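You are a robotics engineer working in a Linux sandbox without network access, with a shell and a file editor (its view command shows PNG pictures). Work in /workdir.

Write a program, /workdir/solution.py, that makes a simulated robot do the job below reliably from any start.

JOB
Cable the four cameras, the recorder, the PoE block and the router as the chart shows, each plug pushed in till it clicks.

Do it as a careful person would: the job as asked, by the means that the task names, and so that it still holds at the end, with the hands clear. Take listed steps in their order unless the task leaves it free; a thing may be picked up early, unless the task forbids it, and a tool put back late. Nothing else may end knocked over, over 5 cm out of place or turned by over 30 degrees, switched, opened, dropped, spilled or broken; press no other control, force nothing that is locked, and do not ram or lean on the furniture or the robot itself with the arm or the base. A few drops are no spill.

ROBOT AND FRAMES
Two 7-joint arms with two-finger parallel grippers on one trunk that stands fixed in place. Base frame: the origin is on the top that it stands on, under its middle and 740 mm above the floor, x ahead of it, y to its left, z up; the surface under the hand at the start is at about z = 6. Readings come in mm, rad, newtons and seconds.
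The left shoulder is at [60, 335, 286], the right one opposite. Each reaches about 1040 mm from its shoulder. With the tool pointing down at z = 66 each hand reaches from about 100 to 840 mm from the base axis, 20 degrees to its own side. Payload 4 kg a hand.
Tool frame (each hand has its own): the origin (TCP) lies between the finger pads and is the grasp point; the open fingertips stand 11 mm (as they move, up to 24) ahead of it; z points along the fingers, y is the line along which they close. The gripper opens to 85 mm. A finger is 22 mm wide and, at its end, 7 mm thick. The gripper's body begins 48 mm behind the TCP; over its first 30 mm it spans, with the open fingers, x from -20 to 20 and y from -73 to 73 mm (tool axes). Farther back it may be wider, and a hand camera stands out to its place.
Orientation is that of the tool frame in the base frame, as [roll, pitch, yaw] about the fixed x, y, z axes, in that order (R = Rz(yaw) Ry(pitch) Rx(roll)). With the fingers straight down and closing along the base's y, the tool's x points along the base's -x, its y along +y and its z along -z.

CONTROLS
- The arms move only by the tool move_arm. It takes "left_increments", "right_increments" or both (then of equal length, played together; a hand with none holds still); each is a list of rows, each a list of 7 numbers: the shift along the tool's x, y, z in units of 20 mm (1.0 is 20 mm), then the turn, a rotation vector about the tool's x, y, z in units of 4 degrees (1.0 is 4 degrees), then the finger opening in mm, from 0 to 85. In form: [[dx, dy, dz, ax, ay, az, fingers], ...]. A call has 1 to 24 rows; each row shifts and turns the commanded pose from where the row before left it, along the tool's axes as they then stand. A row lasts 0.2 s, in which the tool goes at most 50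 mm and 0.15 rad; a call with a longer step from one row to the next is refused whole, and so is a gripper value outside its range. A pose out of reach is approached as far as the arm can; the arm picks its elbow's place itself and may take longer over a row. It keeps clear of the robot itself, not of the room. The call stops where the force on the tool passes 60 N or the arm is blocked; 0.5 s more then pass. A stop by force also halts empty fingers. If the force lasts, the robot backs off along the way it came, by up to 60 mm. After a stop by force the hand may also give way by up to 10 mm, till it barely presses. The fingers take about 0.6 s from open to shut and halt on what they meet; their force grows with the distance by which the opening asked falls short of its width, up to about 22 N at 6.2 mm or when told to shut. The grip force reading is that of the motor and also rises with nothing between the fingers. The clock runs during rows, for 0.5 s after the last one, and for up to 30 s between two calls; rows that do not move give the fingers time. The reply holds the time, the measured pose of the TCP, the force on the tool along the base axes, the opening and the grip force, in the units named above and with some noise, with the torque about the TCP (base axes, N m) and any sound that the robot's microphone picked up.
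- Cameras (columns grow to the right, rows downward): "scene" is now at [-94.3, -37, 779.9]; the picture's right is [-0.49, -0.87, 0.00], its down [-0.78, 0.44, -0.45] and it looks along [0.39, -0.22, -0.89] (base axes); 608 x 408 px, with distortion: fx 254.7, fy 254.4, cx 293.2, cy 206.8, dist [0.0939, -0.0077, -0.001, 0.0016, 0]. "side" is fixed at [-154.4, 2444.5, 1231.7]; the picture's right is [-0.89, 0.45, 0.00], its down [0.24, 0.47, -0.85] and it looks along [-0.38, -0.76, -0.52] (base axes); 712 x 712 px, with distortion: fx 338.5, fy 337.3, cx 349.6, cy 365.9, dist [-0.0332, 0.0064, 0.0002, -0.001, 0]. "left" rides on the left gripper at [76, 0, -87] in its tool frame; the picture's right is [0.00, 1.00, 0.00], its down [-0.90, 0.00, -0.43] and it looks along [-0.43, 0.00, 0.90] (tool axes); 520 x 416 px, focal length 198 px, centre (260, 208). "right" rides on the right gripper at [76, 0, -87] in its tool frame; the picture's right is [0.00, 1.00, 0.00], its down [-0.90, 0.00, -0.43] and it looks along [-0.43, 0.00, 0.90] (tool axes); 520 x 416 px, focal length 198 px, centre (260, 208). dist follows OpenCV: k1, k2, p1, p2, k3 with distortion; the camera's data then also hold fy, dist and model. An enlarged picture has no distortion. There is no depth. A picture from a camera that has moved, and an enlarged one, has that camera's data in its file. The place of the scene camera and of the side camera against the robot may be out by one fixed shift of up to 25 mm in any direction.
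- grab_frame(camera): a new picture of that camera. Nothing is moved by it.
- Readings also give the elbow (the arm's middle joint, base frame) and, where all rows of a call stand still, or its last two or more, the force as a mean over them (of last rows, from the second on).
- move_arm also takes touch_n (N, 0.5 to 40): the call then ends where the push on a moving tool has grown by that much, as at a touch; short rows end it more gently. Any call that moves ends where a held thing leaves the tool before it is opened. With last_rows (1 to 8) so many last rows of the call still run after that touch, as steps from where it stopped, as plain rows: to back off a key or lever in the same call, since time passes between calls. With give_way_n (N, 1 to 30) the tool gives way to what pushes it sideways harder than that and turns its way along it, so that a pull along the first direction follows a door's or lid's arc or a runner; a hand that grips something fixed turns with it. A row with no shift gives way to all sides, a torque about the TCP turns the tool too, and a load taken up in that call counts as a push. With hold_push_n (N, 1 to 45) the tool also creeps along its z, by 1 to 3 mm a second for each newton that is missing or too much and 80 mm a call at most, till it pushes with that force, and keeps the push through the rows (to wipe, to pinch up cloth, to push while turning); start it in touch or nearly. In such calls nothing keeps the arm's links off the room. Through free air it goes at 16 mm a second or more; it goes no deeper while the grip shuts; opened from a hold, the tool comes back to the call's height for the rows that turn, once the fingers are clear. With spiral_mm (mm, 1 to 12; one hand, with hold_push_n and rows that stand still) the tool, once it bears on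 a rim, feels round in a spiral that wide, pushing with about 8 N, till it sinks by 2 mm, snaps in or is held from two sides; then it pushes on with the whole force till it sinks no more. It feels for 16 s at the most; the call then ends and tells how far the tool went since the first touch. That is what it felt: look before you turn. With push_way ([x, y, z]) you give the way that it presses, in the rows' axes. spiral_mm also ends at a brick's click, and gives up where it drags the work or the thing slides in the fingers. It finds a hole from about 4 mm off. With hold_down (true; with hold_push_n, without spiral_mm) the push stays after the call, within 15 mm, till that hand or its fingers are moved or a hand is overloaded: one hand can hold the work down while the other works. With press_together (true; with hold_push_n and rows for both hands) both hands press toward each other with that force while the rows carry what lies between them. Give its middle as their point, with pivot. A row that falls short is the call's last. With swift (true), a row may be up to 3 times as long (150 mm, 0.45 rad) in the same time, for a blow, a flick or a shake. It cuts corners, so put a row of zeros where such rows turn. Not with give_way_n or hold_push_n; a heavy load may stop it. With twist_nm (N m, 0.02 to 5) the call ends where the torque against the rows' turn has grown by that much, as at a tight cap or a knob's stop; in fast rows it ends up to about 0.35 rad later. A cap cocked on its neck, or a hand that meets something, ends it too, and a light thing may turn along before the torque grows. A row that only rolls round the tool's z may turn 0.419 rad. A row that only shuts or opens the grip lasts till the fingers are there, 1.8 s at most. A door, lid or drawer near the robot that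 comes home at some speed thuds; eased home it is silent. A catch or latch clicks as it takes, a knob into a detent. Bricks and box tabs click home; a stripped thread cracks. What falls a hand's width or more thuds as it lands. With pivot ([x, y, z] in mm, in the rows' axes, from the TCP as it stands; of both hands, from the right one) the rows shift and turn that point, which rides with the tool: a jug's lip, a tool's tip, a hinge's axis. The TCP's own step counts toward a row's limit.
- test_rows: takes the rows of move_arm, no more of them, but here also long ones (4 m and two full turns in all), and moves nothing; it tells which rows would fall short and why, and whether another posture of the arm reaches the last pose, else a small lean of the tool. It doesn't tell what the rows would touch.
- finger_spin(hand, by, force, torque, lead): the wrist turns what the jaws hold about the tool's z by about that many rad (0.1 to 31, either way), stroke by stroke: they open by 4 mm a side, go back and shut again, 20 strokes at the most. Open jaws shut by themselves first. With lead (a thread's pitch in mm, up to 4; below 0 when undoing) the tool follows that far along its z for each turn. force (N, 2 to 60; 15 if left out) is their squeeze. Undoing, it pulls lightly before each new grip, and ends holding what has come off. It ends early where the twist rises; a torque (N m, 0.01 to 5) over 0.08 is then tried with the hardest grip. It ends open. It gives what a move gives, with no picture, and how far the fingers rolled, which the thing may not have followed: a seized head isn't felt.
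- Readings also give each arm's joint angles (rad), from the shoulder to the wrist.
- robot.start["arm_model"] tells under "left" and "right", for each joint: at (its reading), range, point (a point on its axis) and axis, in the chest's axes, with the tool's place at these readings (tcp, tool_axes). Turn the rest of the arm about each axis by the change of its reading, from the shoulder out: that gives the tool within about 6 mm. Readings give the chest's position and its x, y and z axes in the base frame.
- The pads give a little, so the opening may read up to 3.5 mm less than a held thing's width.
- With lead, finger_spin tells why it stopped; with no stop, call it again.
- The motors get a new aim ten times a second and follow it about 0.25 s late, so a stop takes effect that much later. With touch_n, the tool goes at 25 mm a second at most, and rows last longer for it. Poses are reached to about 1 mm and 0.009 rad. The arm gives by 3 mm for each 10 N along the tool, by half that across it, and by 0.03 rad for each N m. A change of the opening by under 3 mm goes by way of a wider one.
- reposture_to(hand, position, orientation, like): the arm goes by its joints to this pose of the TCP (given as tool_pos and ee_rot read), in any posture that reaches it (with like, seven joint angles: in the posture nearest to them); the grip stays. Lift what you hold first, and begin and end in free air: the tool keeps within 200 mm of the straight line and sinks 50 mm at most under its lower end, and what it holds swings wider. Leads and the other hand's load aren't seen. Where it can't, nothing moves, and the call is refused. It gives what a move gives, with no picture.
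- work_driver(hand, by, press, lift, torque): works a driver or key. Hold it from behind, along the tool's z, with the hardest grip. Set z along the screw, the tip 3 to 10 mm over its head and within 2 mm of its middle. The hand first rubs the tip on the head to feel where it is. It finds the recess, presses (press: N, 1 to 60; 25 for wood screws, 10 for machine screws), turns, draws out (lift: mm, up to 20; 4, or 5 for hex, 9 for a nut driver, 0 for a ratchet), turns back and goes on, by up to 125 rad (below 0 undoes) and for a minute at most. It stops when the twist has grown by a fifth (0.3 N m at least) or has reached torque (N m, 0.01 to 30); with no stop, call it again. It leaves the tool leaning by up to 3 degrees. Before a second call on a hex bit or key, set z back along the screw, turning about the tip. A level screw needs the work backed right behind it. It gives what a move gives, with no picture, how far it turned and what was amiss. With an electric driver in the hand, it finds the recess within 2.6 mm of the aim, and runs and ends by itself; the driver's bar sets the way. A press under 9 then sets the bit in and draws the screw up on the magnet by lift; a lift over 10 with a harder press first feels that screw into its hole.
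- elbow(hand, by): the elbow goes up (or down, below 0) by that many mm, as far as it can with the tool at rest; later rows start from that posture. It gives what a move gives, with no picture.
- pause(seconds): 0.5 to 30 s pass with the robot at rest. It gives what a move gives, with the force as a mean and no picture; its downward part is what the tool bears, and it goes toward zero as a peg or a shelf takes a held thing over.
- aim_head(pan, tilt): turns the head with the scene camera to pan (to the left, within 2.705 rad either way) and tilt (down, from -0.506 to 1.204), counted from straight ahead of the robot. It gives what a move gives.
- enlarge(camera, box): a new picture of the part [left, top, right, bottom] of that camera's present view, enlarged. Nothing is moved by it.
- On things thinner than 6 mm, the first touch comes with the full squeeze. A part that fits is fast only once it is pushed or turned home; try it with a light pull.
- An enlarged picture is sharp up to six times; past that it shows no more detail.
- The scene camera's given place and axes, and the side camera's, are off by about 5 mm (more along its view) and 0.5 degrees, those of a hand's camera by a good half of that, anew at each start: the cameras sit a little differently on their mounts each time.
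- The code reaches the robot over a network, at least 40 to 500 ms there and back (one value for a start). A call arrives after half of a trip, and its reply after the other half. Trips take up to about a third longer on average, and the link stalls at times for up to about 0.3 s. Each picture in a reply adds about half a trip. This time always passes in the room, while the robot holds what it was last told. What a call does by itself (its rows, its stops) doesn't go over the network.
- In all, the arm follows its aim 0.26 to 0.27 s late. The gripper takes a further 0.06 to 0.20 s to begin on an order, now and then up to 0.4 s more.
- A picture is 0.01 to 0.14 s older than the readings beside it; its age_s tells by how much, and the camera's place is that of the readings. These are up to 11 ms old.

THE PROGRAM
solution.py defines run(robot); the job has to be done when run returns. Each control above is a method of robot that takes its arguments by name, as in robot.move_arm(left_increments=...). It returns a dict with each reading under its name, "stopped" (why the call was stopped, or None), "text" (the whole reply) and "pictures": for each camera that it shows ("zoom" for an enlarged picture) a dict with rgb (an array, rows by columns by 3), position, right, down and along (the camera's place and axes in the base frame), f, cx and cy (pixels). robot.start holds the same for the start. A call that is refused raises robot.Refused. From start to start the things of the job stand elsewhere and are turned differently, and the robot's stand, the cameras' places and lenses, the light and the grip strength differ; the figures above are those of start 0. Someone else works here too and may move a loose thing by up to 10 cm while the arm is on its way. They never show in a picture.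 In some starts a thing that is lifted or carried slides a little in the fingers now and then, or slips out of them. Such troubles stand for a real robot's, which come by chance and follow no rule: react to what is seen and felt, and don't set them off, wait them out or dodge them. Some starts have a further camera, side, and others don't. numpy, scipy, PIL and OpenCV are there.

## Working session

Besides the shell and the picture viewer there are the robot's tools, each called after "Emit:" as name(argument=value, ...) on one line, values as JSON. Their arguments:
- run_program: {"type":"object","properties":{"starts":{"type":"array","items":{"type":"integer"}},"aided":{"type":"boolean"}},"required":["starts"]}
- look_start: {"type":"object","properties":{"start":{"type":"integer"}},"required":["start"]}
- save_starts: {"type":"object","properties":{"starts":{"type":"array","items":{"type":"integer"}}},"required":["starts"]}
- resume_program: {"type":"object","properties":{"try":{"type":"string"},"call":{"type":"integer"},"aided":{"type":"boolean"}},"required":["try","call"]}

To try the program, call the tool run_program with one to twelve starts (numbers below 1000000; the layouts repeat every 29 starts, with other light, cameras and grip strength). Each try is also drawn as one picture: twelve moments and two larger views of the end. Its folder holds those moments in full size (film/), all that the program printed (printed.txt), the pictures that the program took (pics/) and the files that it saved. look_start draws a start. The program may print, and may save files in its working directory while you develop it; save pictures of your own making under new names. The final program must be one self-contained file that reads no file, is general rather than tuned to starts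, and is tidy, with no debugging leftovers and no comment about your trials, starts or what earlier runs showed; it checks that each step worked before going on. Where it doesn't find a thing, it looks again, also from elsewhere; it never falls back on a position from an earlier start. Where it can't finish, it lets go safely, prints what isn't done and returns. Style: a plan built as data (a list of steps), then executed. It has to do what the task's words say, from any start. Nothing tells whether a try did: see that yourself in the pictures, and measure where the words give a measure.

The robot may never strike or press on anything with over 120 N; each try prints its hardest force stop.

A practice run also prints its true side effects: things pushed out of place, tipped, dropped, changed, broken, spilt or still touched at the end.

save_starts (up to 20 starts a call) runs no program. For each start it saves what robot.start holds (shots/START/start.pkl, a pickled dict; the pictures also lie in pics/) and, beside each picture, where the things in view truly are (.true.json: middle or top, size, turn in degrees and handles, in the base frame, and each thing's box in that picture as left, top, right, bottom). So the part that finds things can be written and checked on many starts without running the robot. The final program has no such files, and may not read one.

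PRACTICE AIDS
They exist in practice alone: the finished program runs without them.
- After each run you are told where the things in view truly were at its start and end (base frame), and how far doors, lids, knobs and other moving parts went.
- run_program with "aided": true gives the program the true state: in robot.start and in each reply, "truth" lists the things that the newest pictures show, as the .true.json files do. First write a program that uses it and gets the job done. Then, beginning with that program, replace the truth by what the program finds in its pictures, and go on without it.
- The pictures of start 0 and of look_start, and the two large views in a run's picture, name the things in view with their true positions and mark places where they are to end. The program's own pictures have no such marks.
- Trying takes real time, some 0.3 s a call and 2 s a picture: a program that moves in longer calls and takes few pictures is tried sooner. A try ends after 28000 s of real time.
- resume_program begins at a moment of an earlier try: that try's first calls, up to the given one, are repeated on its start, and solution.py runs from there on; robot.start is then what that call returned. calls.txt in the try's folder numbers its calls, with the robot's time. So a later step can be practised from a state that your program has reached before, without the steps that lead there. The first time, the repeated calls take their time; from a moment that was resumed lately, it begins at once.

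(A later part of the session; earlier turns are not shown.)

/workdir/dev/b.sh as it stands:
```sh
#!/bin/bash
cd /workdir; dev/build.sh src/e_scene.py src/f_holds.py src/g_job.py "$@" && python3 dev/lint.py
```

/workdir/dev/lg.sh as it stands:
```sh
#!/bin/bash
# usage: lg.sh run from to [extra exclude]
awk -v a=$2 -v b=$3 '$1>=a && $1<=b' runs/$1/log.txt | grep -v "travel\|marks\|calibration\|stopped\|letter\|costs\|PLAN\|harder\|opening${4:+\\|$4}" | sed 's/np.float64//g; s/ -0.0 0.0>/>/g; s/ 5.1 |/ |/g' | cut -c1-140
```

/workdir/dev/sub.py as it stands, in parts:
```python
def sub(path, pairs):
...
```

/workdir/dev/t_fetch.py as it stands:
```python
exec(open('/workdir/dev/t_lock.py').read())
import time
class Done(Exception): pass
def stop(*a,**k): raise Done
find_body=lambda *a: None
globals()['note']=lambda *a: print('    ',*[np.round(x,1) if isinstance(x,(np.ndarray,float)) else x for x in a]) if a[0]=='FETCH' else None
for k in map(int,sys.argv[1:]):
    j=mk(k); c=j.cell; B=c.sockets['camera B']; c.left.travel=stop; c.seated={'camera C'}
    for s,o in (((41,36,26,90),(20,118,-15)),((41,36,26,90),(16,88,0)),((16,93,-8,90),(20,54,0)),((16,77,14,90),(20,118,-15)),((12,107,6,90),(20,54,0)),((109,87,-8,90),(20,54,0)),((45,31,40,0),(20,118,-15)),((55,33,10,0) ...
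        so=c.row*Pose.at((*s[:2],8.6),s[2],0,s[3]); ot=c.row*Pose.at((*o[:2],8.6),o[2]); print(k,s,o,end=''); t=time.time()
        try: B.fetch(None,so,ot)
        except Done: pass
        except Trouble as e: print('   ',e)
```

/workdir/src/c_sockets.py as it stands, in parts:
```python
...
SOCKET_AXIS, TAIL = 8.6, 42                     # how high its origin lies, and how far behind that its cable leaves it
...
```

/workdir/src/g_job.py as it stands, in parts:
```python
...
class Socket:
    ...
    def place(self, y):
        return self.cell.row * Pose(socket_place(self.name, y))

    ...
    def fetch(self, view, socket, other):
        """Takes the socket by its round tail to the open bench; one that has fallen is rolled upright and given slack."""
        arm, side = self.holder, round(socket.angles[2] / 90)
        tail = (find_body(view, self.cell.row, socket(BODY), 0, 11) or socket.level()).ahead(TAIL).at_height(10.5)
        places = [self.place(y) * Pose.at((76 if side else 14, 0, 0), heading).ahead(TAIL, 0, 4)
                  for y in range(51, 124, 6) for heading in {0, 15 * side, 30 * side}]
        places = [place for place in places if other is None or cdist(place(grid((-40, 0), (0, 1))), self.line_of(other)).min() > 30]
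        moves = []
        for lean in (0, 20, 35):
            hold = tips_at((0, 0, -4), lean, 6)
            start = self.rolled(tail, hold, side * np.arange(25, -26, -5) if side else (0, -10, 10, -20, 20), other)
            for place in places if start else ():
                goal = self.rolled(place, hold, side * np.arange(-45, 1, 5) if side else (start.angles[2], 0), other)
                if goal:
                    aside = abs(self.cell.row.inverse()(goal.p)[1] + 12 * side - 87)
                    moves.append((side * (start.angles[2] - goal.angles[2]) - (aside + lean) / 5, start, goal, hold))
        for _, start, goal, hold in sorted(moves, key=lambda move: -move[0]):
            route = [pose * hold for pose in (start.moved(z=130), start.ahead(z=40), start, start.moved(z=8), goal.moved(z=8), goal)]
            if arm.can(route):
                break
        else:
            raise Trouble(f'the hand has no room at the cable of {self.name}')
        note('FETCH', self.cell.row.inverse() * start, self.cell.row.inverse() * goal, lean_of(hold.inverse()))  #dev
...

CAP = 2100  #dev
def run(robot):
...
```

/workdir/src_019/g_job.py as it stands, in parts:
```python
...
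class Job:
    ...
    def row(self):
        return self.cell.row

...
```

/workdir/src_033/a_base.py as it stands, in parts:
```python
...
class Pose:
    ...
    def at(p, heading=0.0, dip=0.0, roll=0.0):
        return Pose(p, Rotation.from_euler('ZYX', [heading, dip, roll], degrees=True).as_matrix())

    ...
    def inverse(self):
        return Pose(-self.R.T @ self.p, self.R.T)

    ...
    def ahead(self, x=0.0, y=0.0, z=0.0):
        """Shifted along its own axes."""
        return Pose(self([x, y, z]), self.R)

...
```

```bash
cd /workdir && dev/lg.sh 042_start75 125 9999 'steered\|entry\|repost\|#.*sockets' | head -70
```

```text
 125.6 socket <57.1 122.7 9.1 | -7.0 0.5 -17.4> 0.58
 125.6 fallen <15.2 100.9 8.5 | -11.9> 46 0
 125.6 FETCH <56.3 92.3 10.4 | -11.9 -0.0 20.0> <136.2 73.9 12.6 | 15.0 -0.0 -45.0> 0.0
 146.3 take left 11.2 [-0.19, -0.13, -0.3] [0.5, -0.6, 0.6] 1.9
 146.3 #5 tail
 152.9 #6 fetched
 154.7 #7 opened
 160.5 socket <99.0 163.7 14.0 | -26.9 -4.3 64.5> 0.73
 162.7 socket <96.7 158.4 9.2 | -24.6 -4.1 30.6> 0.79
 165.8 socket <84.1 39.4 10.9 | -1.9 -9.0 51.6> 0.57
 165.8 socket <93.3 152.4 9.2 | -33.8 -0.8 -22.0> 0.41
 165.8 fallen <85.2 37.5 8.5 | 14.1> 134 0
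 165.8 FETCH <126.0 47.7 10.4 | 14.1 -0.0 -10.0> <134.4 79.9 12.6 | 15.0 -0.0 -45.0> 0.0
 173.4 touched [-0.38, -0.59, 1.68]
 176.4 take left 0.0 [-0.48, -0.69, 2.78] [0.5, 2.2, 3.0] 2.1
 176.4 TROUBLE the fingers did not shut on the thing as they should
 185.5 socket <86.9 157.2 8.8 | -30.7 -0.1 -12.2> 0.73
 187.7 socket <89.3 160.8 9.0 | -27.9 -0.3 17.4> 0.78
 192.2 socket <78.4 39.5 12.9 | -2.8 -9.6 62.5> 0.53
 192.2 socket <87.6 157.2 8.8 | -27.7 0.2 -12.5> 0.58
 192.2 fallen <80.0 36.3 8.5 | 14.1> 61 0
 192.2 FETCH <120.7 46.5 10.4 | 14.1 -0.0 -15.0> <134.4 79.9 12.6 | 15.0 -0.0 -45.0> 0.0
 204.1 take left 7.4 [-0.44, -0.23, -0.14] [-0.2, 0.5, -0.2] 2.1
 204.1 #14 tail
 209.1 #15 fetched
 211.0 #16 opened
 218.5 socket <107.3 169.2 14.5 | -27.4 -3.7 66.9> 0.77
 223.1 socket <101.0 156.6 8.4 | -37.0 -4.8 -23.1> 0.78
 227.6 socket <88.5 39.2 11.1 | 8.0 -9.0 52.3> 0.67
 227.6 socket <102.4 158.8 8.3 | -33.4 -2.3 -22.9> 0.48
 227.6 FETCH <130.3 53.2 10.4 | 22.1 -0.0 -10.0> <69.4 87.0 12.6 | 0.0 -0.0 -10.0> 0.0
 234.7 touched [-0.38, 0.0, 3.18]
 241.2 touched [0.12, 0.0, 2.78]
 243.9 TROUBLE something lay in the fingers' way
 251.9 socket <103.4 168.1 8.7 | -39.1 0.1 -9.3> 0.72
 254.1 socket <106.1 171.6 9.2 | -34.9 -1.0 21.9> 0.78
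 261.1 socket <85.4 42.1 11.2 | -2.0 -9.0 52.5> 0.56
 261.1 socket <103.8 167.5 8.7 | -35.3 -0.6 -12.1> 0.54
 261.1 fallen <87.1 39.5 8.5 | 14.1> 122 0
 261.1 FETCH <127.8 49.8 10.4 | 14.1 -0.0 -10.0> <138.2 67.9 12.6 | 15.0 -0.0 -45.0> 0.0
 267.9 touched [-0.22, 0.94, 8.68]
 273.7 touched [0.48, 1.04, 8.68]
 276.2 TROUBLE something lay in the fingers' way
 282.3 END
```

```bash
cd /workdir && for d in runs/03[012]_start*; do echo "${d##*/} $(grep 'socket near' $d/log.txt | sed 's/.*<\([^>]*\)>.*/\1/' | awk '{printf "(%d,%d h%d r%d) ",$1,$2,$5,$7}')"; done | cut -c1-200
```

```text
030_start13 (148,88 h0 r-1) (14,84 h5 r-1) (50,126 h-23 r12) 
030_start14 (139,88 h11 r0) (97,93 h-8 r1) 
030_start17 (145,87 h10 r0) (65,60 h11 r-13) (97,101 h14 r10) 
030_start19 (102,83 h-8 r-1) 
030_start2 (30,63 h0 r0) (23,84 h-10 r0) (106,89 h0 r-3) 
030_start21 (17,65 h-6 r2) (103,83 h1 r0) 
030_start23 (146,90 h9 r0) (100,107 h-17 r-3) 
030_start27 (-4,62 h0 r0) (100,72 h6 r0) 
030_start4 (148,89 h5 r-2) (101,116 h-22 r-1) 
030_start5 (36,67 h-10 r1) (10,119 h2 r0) 
030_start7 (25,55 h5 r1) (101,83 h0 r-1) 
030_start9 (112,81 h7 r1) (33,108 h-4 r0) 
031_start29 (112,80 h0 r1) (14,130 h-7 r-2) (12,108 h2 r0) (12,106 h3 r0) 
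031_start30 (23,60 h-2 r1) (102,83 h0 r0) 
031_start32 (38,64 h-6 r2) (103,88 h-3 r-1) 
031_start37 (38,53 h1 r1) (36,52 h1 r1) (4,123 h-4 r0) 
031_start39 (115,80 h3 r1) (7,124 h4 r-1) 
031_start40 (113,80 h2 r0) (21,111 h6 r-1) 
031_start41 (25,59 h0 r0) (32,121 h6 r-2) 
031_start44 (114,80 h6 r0) (18,109 h0 r-2) 
031_start45 (112,80 h2 r3) (39,110 h-5 r-1) 
031_start47 (24,66 h4 r-1) (102,83 h1 r0) 
031_start49 (114,80 h4 r1) (3,129 h-8 r-1) 
031_start64 (111,80 h4 r-2) (2,128 h4 r0) 
032_start33 (148,89 h5 r-1) (104,105 h-13 r-4) 
032_start42 (143,89 h-1 r0) (65,57 h16 r-28) (24,60 h20 r18) 
032_start43 (140,88 h12 r1) 
032_start46 (144,87 h11 r0) (68,59 h22 r-51) (64,77 h14 r-45) (67,73 h18 r-43) (73,77 h15 r-43) (75,79 h13 r-43) (75,79 h13 r-44) (76,79 h13 r-44) (76,79 h12 r-44) (76,80 h13 r-44) (101,74 h-17 r-39) 
032_start48 (148,90 h0 r0) (103,85 h-10 r-3) (41,78 h-4 r-2) (24,108 h-18 r-1) 
032_start51 (-5,57 h-4 r1) (12,106 h1 r-1) 
032_start52 (146,89 h7 r-1) (90,57 h14 r1) 
032_start53 (113,80 h0 r1) (11,128 h-5 r-2) 
032_start54 (112,80 h6 r0) (13,112 h1 r0) 
032_start55 (-2,61 h7 r0) (19,130 h0 r-1) 
032_start57 (23,61 h1 r2) (21,126 h-5 r-1) 
032_start68 (111,80 h2 r-1) (7,124 h4 r-1) 
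```

```bash
cd /workdir; cat src/a_base.py | sed -n 1,140p; cat src/b_pattern.py; grep -n "def room_at" -B14 -A14 src/c_things.py
```

```text
"""Cables four cameras, a recorder, a PoE block and a router with six patch leads.

The hand cameras find everything. Lengths are in mm and, unless said otherwise, angles in degrees.
A thing's own frame has x along the way a plug goes in, y to the left and z up.
"""
import itertools
import pickle  #dev
import re
import time  #dev
from collections import namedtuple
from contextlib import suppress

import cv2
import numpy as np
from scipy import ndimage
from scipy.optimize import least_squares
from scipy.spatial.distance import cdist
from scipy.spatial.transform import Rotation

X, Y, Z = np.eye(3)
DOWN = np.diag([-1.0, 1.0, -1.0])
LOG = []  #dev
def note(*a):  #dev
    with open('log.txt', 'a') as f:  #dev
        print('%6.1f' % (LOG[0].reply['time'] if LOG else 0), *[np.round(x, 2).tolist() if isinstance(x, (np.ndarray, float, np.floating)) else x for x in a], file=f)  #dev

def keep(view, name, **more):  #dev
    keep.n = getattr(keep, 'n', 0) + 1  #dev
    note('#%d' % keep.n, name)  #dev
    row = LOG[0].row  #dev
    pickle.dump(dict(view.kept, row=row and (row.p, row.R), truth=LOG[0].reply.get('truth'), time=LOG[0].reply['time'], **more), open('%03d_%s.pkl' % (keep.n, name.replace(' ', '')), 'wb'))  #dev


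class Trouble(Exception):
    """A step didn't work; the plan may try it again."""


# ---------------------------------------------------------------- geometry

def turn(axis, degrees):
    return Rotation.from_rotvec(np.radians(degrees) * np.asarray(axis, float)).as_matrix()


def angle_of(R):
    return np.degrees(np.arccos(np.clip((np.trace(R) - 1) / 2, -1, 1)))


def wrapped(degrees):
    return (degrees + 180) % 360 - 180


class Pose:
    def __init__(self, p=(0, 0, 0), R=np.eye(3)):
        self.p, self.R = np.array(p, float), R
    def __repr__(self):  #dev
        return '<%.1f %.1f %.1f | %.1f %.1f %.1f>' % (*self.p, *self.angles)  #dev

    @staticmethod
    def at(p, heading=0.0, dip=0.0, roll=0.0):
        return Pose(p, Rotation.from_euler('ZYX', [heading, dip, roll], degrees=True).as_matrix())

    @property
    def angles(self):
        """Heading, dip (nose down) and roll."""
        R = self.R
        return np.degrees([np.arctan2(R[1, 0], R[0, 0]), -np.arcsin(np.clip(R[2, 0], -1, 1)),
                           np.arctan2(R[2, 1], R[2, 2])])

    @property
    def heading(self):
        return self.angles[0]

    def __mul__(self, other):
        return Pose(self.p + self.R @ other.p, self.R @ other.R)

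    def __call__(self, points):
        return self.p + np.asarray(points, float) @ self.R.T

    def inverse(self):
        return Pose(-self.R.T @ self.p, self.R.T)

    def moved(self, x=0.0, y=0.0, z=0.0):
        """Shifted along the base's axes."""
        return Pose(self.p + [x, y, z], self.R)

    def ahead(self, x=0.0, y=0.0, z=0.0):
        """Shifted along its own axes."""
        return Pose(self([x, y, z]), self.R)

    def at_height(self, z):
        return self.moved(z=z - self.p[2])

    def level(self):
        return Pose.at(self.p, self.heading)

    def between(self, goal, part):
        swing = Rotation.from_matrix(self.R.T @ goal.R).as_rotvec()
        return Pose(self.p + (goal.p - self.p) * part, self.R @ Rotation.from_rotvec(swing * part).as_matrix())

    def nearest_towards(self, goal, pose):
        """The pose on the line to the goal that is nearest to the given one."""
        way = goal.p - self.p
        return self.between(goal, (pose.p - self.p) @ way / max(way @ way, 1e-6))

    def towards(self, goal, mm, degrees):
        """Even steps to the goal, none longer than mm or degrees."""
        swing = Rotation.from_matrix(self.R.T @ goal.R).as_rotvec()
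        n = int(np.ceil(max(np.linalg.norm(goal.p - self.p) / mm, np.degrees(np.linalg.norm(swing)) / degrees, 1e-6)))
        parts = np.arange(1, n + 1) / n
        turns = Rotation.from_rotvec(np.outer(parts, swing)).as_matrix()
        return [Pose(self.p + (goal.p - self.p) * u, self.R @ r) for u, r in zip(parts, turns)]


def hand_at(p, heading=0.0, lean=0.0):
    """The fingers point down, or by lean along the heading; the camera trails behind them."""
    return Pose(p, turn(Z, heading) @ turn(Y, -lean) @ DOWN)


SWIVELS = np.radians(np.arange(-64, 65, 4))   # of the elbow from its top, about the line from shoulder to wrist


def turned_then_bent(turns, bends):
    """Rotations about z and then about the new y, for arrays of angles (rad)."""
    a, b, c, d = np.cos(turns), np.sin(turns), np.cos(bends), np.sin(bends)
    return np.stack([a * c, -b, a * d, b * c, a, b * d, -d, 0 * a, c], -1).reshape(*a.shape, 3, 3)


class Chain:
    """An arm's kinematics, from the robot's own model of it."""

    def __init__(self, model, chest):
        self.at = np.array(model['at'])
        self.low, self.high = np.array(model['range']).T
        self.axes = np.array(model['axis'], float)
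        self.axes /= np.linalg.norm(self.axes, axis=1)[:, None]
        self.points = np.vstack([model['point'], model['tcp']]) + chest
        self.tool = Rotation.from_matrix(np.array(model['tool_axes']).T).as_matrix()
        points, axes, upright = self.forward(np.zeros(7))
        self.signs, self.upright = np.sign(axes.sum(1)), upright.R
        self.shoulder = np.append(points[0, :2], points[1, 2])


def grid(x, y):
    """Level points, 1 mm apart, over the two ranges."""
    return np.stack(np.meshgrid(np.arange(*x), np.arange(*y), [0]), -1).reshape(-1, 3)


BRIGHT = np.array([1.0, 1.0, 1.0]) / 3
YELLOW = np.array([0.5, 0.5, -1.0])
BLUE = np.array([-1.0, 0.0, 1.0])


class Pattern:
    """The edges of a thing, each with the change of colour that one expects when crossing it inwards."""

    def __init__(self):
        self.points, self.inward, self.facing, self.cues = (np.zeros((0, 3)) for _ in range(4))

    def edge(self, start, end, inward, facing, cue, spacing):
        n = max(2, round(np.linalg.norm(np.subtract(end, start)) / spacing))
        points = start + np.outer((np.arange(n) + 0.5) / n, np.subtract(end, start))
        self.points = np.vstack([self.points, points])
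        self.inward = np.vstack([self.inward, np.tile(inward, (n, 1))])
        self.facing = np.vstack([self.facing, np.tile(facing, (n, 1))])
        self.cues = np.vstack([self.cues, np.tile(cue, (n, 1))])
        return self

    def panel(self, x, y, z, cue, spacing, sides='+-lr'):
        """A rectangle on top (z is a number) or in front (x is a number); the other two are ranges.

        Its sides are l and r along y, and + and - along the other range.
        """
        on_top = np.ndim(z) == 0
        way, facing, span = (X, Z, x) if on_top else (Z, -X, z)
        level = Z * z if on_top else X * x
        for side, value, inward in (('-', span[0], way), ('+', span[1], -way)):
            if side in sides:
                self.edge(level + way * value + Y * y[0], level + way * value + Y * y[1], inward, facing, cue, spacing)
        for side, value, inward in (('r', y[0], Y), ('l', y[1], -Y)):
            if side in sides:
                self.edge(level + Y * value + way * span[0], level + Y * value + way * span[1], inward, facing, cue, spacing)
        return self

    def scores(self, views, pose, changes, gap):
        """How well the views agree, from -1 to 1, with the pose changed by each (x, y, z, roll, dip, heading)."""
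        middle = self.points.mean(0)
        turns = pose.R @ Rotation.from_rotvec(np.radians(changes[:, 3:])).as_matrix()
        middles = pose(middle + changes[:, :3])[:, None]
        total = np.zeros(len(changes))
        for view in views:
            sight = pose.inverse()(view.camera.p) - self.points
            seen = (sight * self.facing).sum(1) > 0.1 * np.linalg.norm(sight, axis=1)
            if not seen.any():
                continue
            pixel = np.linalg.norm(sight, axis=1).mean() / view.f
            image = view.logs(max(0.6, 0.5 * gap / pixel))
            inner, outer = (middles + (self.points - middle + side * gap * self.inward)[seen] @ turns.transpose(0, 2, 1)
                            for side in (1, -1))
            step = ((view.sample(image, inner) - view.sample(image, outer)) * self.cues[seen]).sum(-1)
            total += (step / (np.abs(step) + 0.2) * view.shows(inner)).mean(1)
        return total / len(views)

    def changed(self, pose, change):
        middle = self.points.mean(0)
        swing = Rotation.from_rotvec(np.radians(change[3:])).as_matrix()
        return pose * Pose(middle + change[:3] - swing @ middle, swing)

    def fit(self, views, pose, ranges, gaps, samples=320):
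        """The best pose within the ranges around the given one, and its score; each gap is a finer search."""
        random = np.random.default_rng(0)
        ranges = np.array(ranges, float)
        size = self.points.var(0)
        per_mm = np.append(np.ones(3), np.degrees(1 / np.sqrt(size.sum() - size + 1)))
        changes = random.uniform(-ranges, ranges, (samples * 5, 6))
        for gap in gaps:
            for spread in (0.8, 0.5, 0.3, 0.15):
                best = changes[np.argsort(-self.scores(views, pose, changes, gap))[:samples // 16]]
                noise = random.normal(0, np.minimum(ranges / 2, gap * per_mm) * spread, (samples, 6))
                noise[::16] = 0
                changes = np.clip(np.repeat(best, 16, 0) + noise, -ranges, ranges)
        scores = self.scores(views, pose, changes, gaps[-1])
        best = changes[np.argsort(-scores)[:12]]
        alike = (np.abs(best - best[0]) < gaps[-1] * per_mm).all(1)
        return self.changed(pose, best[alike].mean(0)), scores.max()

    def edges_seen(self, view, pose, reach):
        """For the points whose edge shows within reach: their indices, pixels, and the edge's normal in mm a pixel."""
        steps = np.linspace(-reach, reach, 25)
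        lines = pose(self.points[:, None] + steps[:, None] * self.inward[:, None])
        colours = np.exp(view.sample(view.logs(0.7), lines))
        slopes = np.gradient((colours / colours.mean(1, keepdims=True) * self.cues[:, None]).sum(-1), axis=1)
        weights = np.maximum(slopes - 0.6 * slopes.max(1, keepdims=True), 0) + 1e-9
        offsets = weights @ steps / weights.sum(1)
        sight = pose.inverse()(view.camera.p) - self.points
        good = np.flatnonzero((np.maximum(slopes, 0).sum(1) > 0.12) & (slopes.sum(1) > 0.06) & view.shows(lines[:, 12])
                              & (weights @ steps ** 2 / weights.sum(1) - offsets ** 2 < (reach / 3) ** 2)
                              & ((sight * self.facing).sum(1) > 0.1 * np.linalg.norm(sight, axis=1)))
        points = (self.points + offsets[:, None] * self.inward)[good]
        pixels = view.project(pose(points))
        along = view.project(pose(points + np.cross(self.inward, self.facing)[good])) - pixels
        normals = along[:, ::-1] * [1, -1] / np.linalg.norm(along, axis=1, keepdims=True)
        return good, pixels, normals * np.linalg.norm(sight[good], axis=1, keepdims=True) / view.f

    def refine(self, views, pose, expected, doubts, reaches=(0.9, 0.5)):
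        """Lays the edges on those in the views, weighed against an expected pose with its six doubts.

        Gives the pose, and the share of the edges that agree with it.
        """
        middle = self.points.mean(0)

        def misses(change):
            moved = self.changed(pose, change)
            off = expected.inverse() * moved
            turned = np.degrees(Rotation.from_matrix(off.R).as_rotvec())
            edges = [((view.project(moved(self.points[good])) - pixels) * normals).sum(1) / 0.2
                     for view, (good, pixels, normals) in zip(views, seen)]
            edges = np.concatenate(edges)
            return np.concatenate([np.append(off(middle) - middle, turned) / doubts, edges / (1 + edges ** 2) ** 0.25])

        for reach in reaches:
            seen = [self.edges_seen(view, pose, reach) for view in views]
            result = least_squares(misses, np.zeros(6))
            pose = self.changed(pose, result.x)
        return pose, (np.abs(result.fun[6:]) < 1).sum() / (len(self.points) * len(views))
30-    (195, -520, 0, FAR, 0, 360, 0),           # chart
31-    (183, 26, 74, FAR, 157, 124, 8),          # bullet cameras: bodies and feet
32-    (200, 18, 0, FAR, 165, 74, 0),
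33-    (65, 204, 0, 65, 204, 15, 43),            # dome camera A: foot, ball and port
34-    (65, 204, 0, 65, 204, 59, 34),
35-    (0, 192, 0, 30, 216, 27, 0),
36-    (65, -530, 0, 65, -530, 15, 43),          # dome camera D
37-    (65, -530, 0, 65, -530, 59, 34),
38-    (0, -542, 0, 30, -518, 27, 0),
39-    (0, -455, 0, 152, 24, 42, 0),             # recorder, router and PoE block
40-    (20, 385, 0, FAR, FAR, 330, 0),           # the neighbouring job's chart
41-], float)
42-
43-
44:def room_at(points):
45-    """How far points in the row's frame are from the nearest obstacle."""
46-    points = np.asarray(points)[..., None, :]
47-    outside = np.maximum(np.maximum(OBSTACLES[:, :3] - points, points - OBSTACLES[:, 3:6]), 0)
48-    return (np.linalg.norm(outside, axis=-1) - OBSTACLES[:, 6]).min(-1)
49-
50-
51-def find_row(views):
52-    """The row's pose, roughly, from wide views."""
53-    places = np.array([(x, y, 0, 0, 0, 0) for x in range(250, 560, 6) for y in range(-250, 360, 6)], float)
54-    best = places[ROW.scores(views, Pose(), places, 8.0).argmax()]
55-    return ROW.fit(views, Pose(best[:3]), (10, 10, 0, 0, 0, 5), (5.0, 2.5))[0]
56-
57-
58-def find_marks(view, row, slack):
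```

```bash
cd /workdir && python3 - <<'E'
exec(open('dev/sub.py').read())
sub('src/g_job.py',[
('''        places = [self.place(y) * Pose.at((76 if side else 14, 0, 0), heading).ahead(TAIL, 0, 4)
                  for y in range(51, 124, 6) for heading in {0, 15 * side, 30 * side}]
''','''        places = [self.place(y).ahead(TAIL + (80 if side else 14), 0, 4) for y in range(51, 124, 6)]
'''),
("aside = abs(self.cell.row.inverse()(goal.p)[1] + 12 * side - 87)","aside = abs(self.cell.row.inverse()(goal.p)[1] - 87)"),
("CAP = 2100  #dev","CAP = 1850  #dev"),
])
E
dev/b.sh; sed -n '/def fetch/,/def get_at/p' src/g_job.py | head -22; timeout 250 python3 dev/t_fetch.py 14 17 2>&1 | tail -30
```

```text
undefined set()
unused defs set()
unknown self/arm attrs set()
unused globals set()
    def fetch(self, view, socket, other):
        """Takes the socket by its round tail to the open bench; one that has fallen is rolled upright and given slack."""
        arm, side = self.holder, round(socket.angles[2] / 90)
        tail = (find_body(view, self.cell.row, socket(BODY), 0, 11) or socket.level()).ahead(TAIL).at_height(10.5)
        places = [self.place(y).ahead(TAIL + (80 if side else 14), 0, 4) for y in range(51, 124, 6)]
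        places = [place for place in places if other is None or cdist(place(grid((-40, 0), (0, 1))), self.line_of(other)).min() > 30]
        moves = []
        for lean in (0, 20, 35):
            hold = tips_at((0, 0, -4), lean, 6)
            start = self.rolled(tail, hold, side * np.arange(25, -26, -5) if side else (0, -10, 10, -20, 20), other)
            for place in places if start else ():
                goal = self.rolled(place, hold, side * np.arange(-45, 1, 5) if side else (start.angles[2], 0), other)
                if goal:
                    aside = abs(self.cell.row.inverse()(goal.p)[1] - 87)
                    moves.append((side * (start.angles[2] - goal.angles[2]) - (aside + lean) / 5, start, goal, hold))
        for _, start, goal, hold in sorted(moves, key=lambda move: -move[0]):
            route = [pose * hold for pose in (start.moved(z=130), start.ahead(z=40), start, start.moved(z=8), goal.moved(z=8), goal)]
            if arm.can(route):
                break
        else:
            raise Trouble(f'the hand has no room at the cable of {self.name}')
        note('FETCH', self.cell.row.inverse() * start, self.cell.row.inverse() * goal, lean_of(hold.inverse()))  #dev
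14 (41, 36, 26, 90) (20, 118, -15)     FETCH <78.7 54.4 10.5 | 26.0 -0.0 -10.0> <145.8 51.0 12.6 | 0.0 -0.0 -45.0> 20.0
14 (41, 36, 26, 90) (16, 88, 0)     FETCH <78.7 54.4 10.5 | 26.0 -0.0 -10.0> <145.8 51.0 12.6 | 0.0 -0.0 -45.0> 20.0
14 (16, 93, -8, 90) (20, 54, 0)     FETCH <57.6 87.2 10.5 | -8.0 -0.0 20.0> <145.8 51.0 12.6 | 0.0 -0.0 -45.0> 20.0
14 (16, 77, 14, 90) (20, 118, -15)     FETCH <56.8 87.2 10.5 | 14.0 -0.0 20.0> <145.8 51.0 12.6 | 0.0 -0.0 -45.0> 20.0
14 (12, 107, 6, 90) (20, 54, 0)     FETCH <53.8 111.4 10.5 | 6.0 -0.0 25.0> <145.8 51.0 12.6 | 0.0 -0.0 -45.0> 20.0
14 (109, 87, -8, 90) (20, 54, 0)     FETCH <150.6 81.2 10.5 | -8.0 -0.0 20.0> <145.8 51.0 12.6 | 0.0 -0.0 -45.0> 20.0
14 (45, 31, 40, 0) (20, 118, -15)     FETCH <77.2 58.0 10.5 | 40.0 -0.0 0.0> <72.2 75.0 12.6 | 0.0 -0.0 0.0> 0.0
14 (55, 33, 10, 0) (20, 118, -15)    the hand has no room at the cable of camera B
14 (62, 142, -18, 0) (20, 54, 0)     FETCH <101.9 129.0 10.5 | -18.0 -0.0 0.0> <69.4 87.0 12.6 | 0.0 -0.0 0.0> 0.0
14 (23, 142, -31, 90) (20, 54, 0)     FETCH <59.0 120.4 10.5 | -31.0 -0.0 25.0> <145.8 51.0 12.6 | 0.0 -0.0 -45.0> 20.0
17 (41, 36, 26, 90) (20, 118, -15)     FETCH <78.7 54.4 10.5 | 26.0 -0.0 -10.0> <145.8 51.0 12.6 | 0.0 -0.0 -45.0> 20.0
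17 (41, 36, 26, 90) (16, 88, 0)     FETCH <78.7 54.4 10.5 | 26.0 -0.0 -10.0> <145.8 51.0 12.6 | 0.0 -0.0 -45.0> 20.0
17 (16, 93, -8, 90) (20, 54, 0)     FETCH <57.6 87.2 10.5 | -8.0 -0.0 20.0> <145.8 51.0 12.6 | 0.0 -0.0 -45.0> 20.0
17 (16, 77, 14, 90) (20, 118, -15)     FETCH <56.8 87.2 10.5 | 14.0 -0.0 20.0> <145.8 51.0 12.6 | 0.0 -0.0 -45.0> 20.0
17 (12, 107, 6, 90) (20, 54, 0)     FETCH <53.8 111.4 10.5 | 6.0 -0.0 25.0> <145.8 51.0 12.6 | 0.0 -0.0 -45.0> 20.0
17 (109, 87, -8, 90) (20, 54, 0)     FETCH <150.6 81.2 10.5 | -8.0 -0.0 20.0> <145.8 51.0 12.6 | 0.0 -0.0 -45.0> 20.0
17 (45, 31, 40, 0) (20, 118, -15)     FETCH <77.2 58.0 10.5 | 40.0 -0.0 0.0> <72.2 75.0 12.6 | 0.0 -0.0 0.0> 0.0
17 (55, 33, 10, 0) (20, 118, -15)    the hand has no room at the cable of camera B
17 (62, 142, -18, 0) (20, 54, 0)     FETCH <101.9 129.0 10.5 | -18.0 -0.0 0.0> <69.4 87.0 12.6 | 0.0 -0.0 0.0> 0.0
17 (23, 142, -31, 90) (20, 54, 0)     FETCH <59.0 120.4 10.5 | -31.0 -0.0 25.0> <145.8 51.0 12.6 | 0.0 -0.0 -45.0> 20.0
```

```bash
cd /workdir && python3 - <<'E'
exec(open('dev/sub.py').read())
sub('src/g_job.py',[
("(80 if side else 14)","(72 if side else 14)"),
("- (aside + lean) / 5, start","- aside / 2 - lean / 5, start"),
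])
E
dev/b.sh; timeout 250 python3 dev/t_fetch.py 14 2>&1 | tail -30; grep -h FETCH runs/03[78]*/log.txt; timeout 200 python3 dev/t_smoke.py 2>&1 | tail -5
```

```text
undefined set()
unused defs set()
unknown self/arm attrs set()
unused globals set()
14 (41, 36, 26, 90) (20, 118, -15)     FETCH <78.7 54.4 10.5 | 26.0 -0.0 -10.0> <128.7 81.0 12.6 | 0.0 -0.0 -35.0> 20.0
14 (41, 36, 26, 90) (16, 88, 0)     FETCH <78.7 54.4 10.5 | 26.0 -0.0 -10.0> <131.8 69.0 12.6 | 0.0 -0.0 -40.0> 20.0
14 (16, 93, -8, 90) (20, 54, 0)     FETCH <57.6 87.2 10.5 | -8.0 -0.0 20.0> <125.3 99.0 12.6 | 0.0 -0.0 -35.0> 0.0
14 (16, 77, 14, 90) (20, 118, -15)     FETCH <56.8 87.2 10.5 | 14.0 -0.0 20.0> <128.7 81.0 12.6 | 0.0 -0.0 -35.0> 20.0
14 (12, 107, 6, 90) (20, 54, 0)     FETCH <53.8 111.4 10.5 | 6.0 -0.0 25.0> <125.3 99.0 12.6 | 0.0 -0.0 -35.0> 0.0
14 (109, 87, -8, 90) (20, 54, 0)     FETCH <150.6 81.2 10.5 | -8.0 -0.0 20.0> <128.7 81.0 12.6 | 0.0 -0.0 -35.0> 20.0
14 (45, 31, 40, 0) (20, 118, -15)     FETCH <77.2 58.0 10.5 | 40.0 -0.0 0.0> <72.2 75.0 12.6 | 0.0 -0.0 0.0> 0.0
14 (55, 33, 10, 0) (20, 118, -15)    the hand has no room at the cable of camera B
14 (62, 142, -18, 0) (20, 54, 0)     FETCH <101.9 129.0 10.5 | -18.0 -0.0 0.0> <69.4 87.0 12.6 | 0.0 -0.0 0.0> 0.0
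14 (23, 142, -31, 90) (20, 54, 0)     FETCH <59.0 120.4 10.5 | -31.0 -0.0 25.0> <125.3 99.0 12.6 | 0.0 -0.0 -35.0> 0.0
 118.6 FETCH <56.3 92.2 10.4 | -11.9 -0.0 20.0> <151.7 85.9 12.6 | 15.0 -0.0 -45.0> 0.0
 216.8 FETCH <77.5 55.9 10.3 | 29.9 -0.0 -10.0> <150.4 87.0 12.6 | -0.0 -0.0 -10.0> 20.0
```

```bash
cd /workdir && rm -rf src_043 && cp -r src src_043; tail -22 solution.py
```

```text
            empty = {port for port in ports if port in PORTS and scene.is_empty(self.cell.port(port), colour)}
            if empty & self.cell.seated: note('EMPTY', colour, empty)  #dev
            if empty & self.cell.seated and any(score > 0.5 for score, _ in scene.plugs(colour)):
                self.cell.seated -= empty


CAP = 1850  #dev
def run(robot):
    job = Job(robot)
    try:
        job.cell.learn()
        for step in job.make_plan():
            step.action(*step.arguments)
    except Trouble as trouble:
        print(trouble)
    for arm in (job.cell.left, job.cell.right):
        job.cell.free(arm)
        with suppress(Trouble):
            arm.park()
    missing = [f'{colour} to {port}' for colour, lead in job.leads.items() for port in lead.open_ports]
    note('END', missing)  #dev
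    print('not done: ' + ', '.join(missing) if missing else 'all plugs are in')
```

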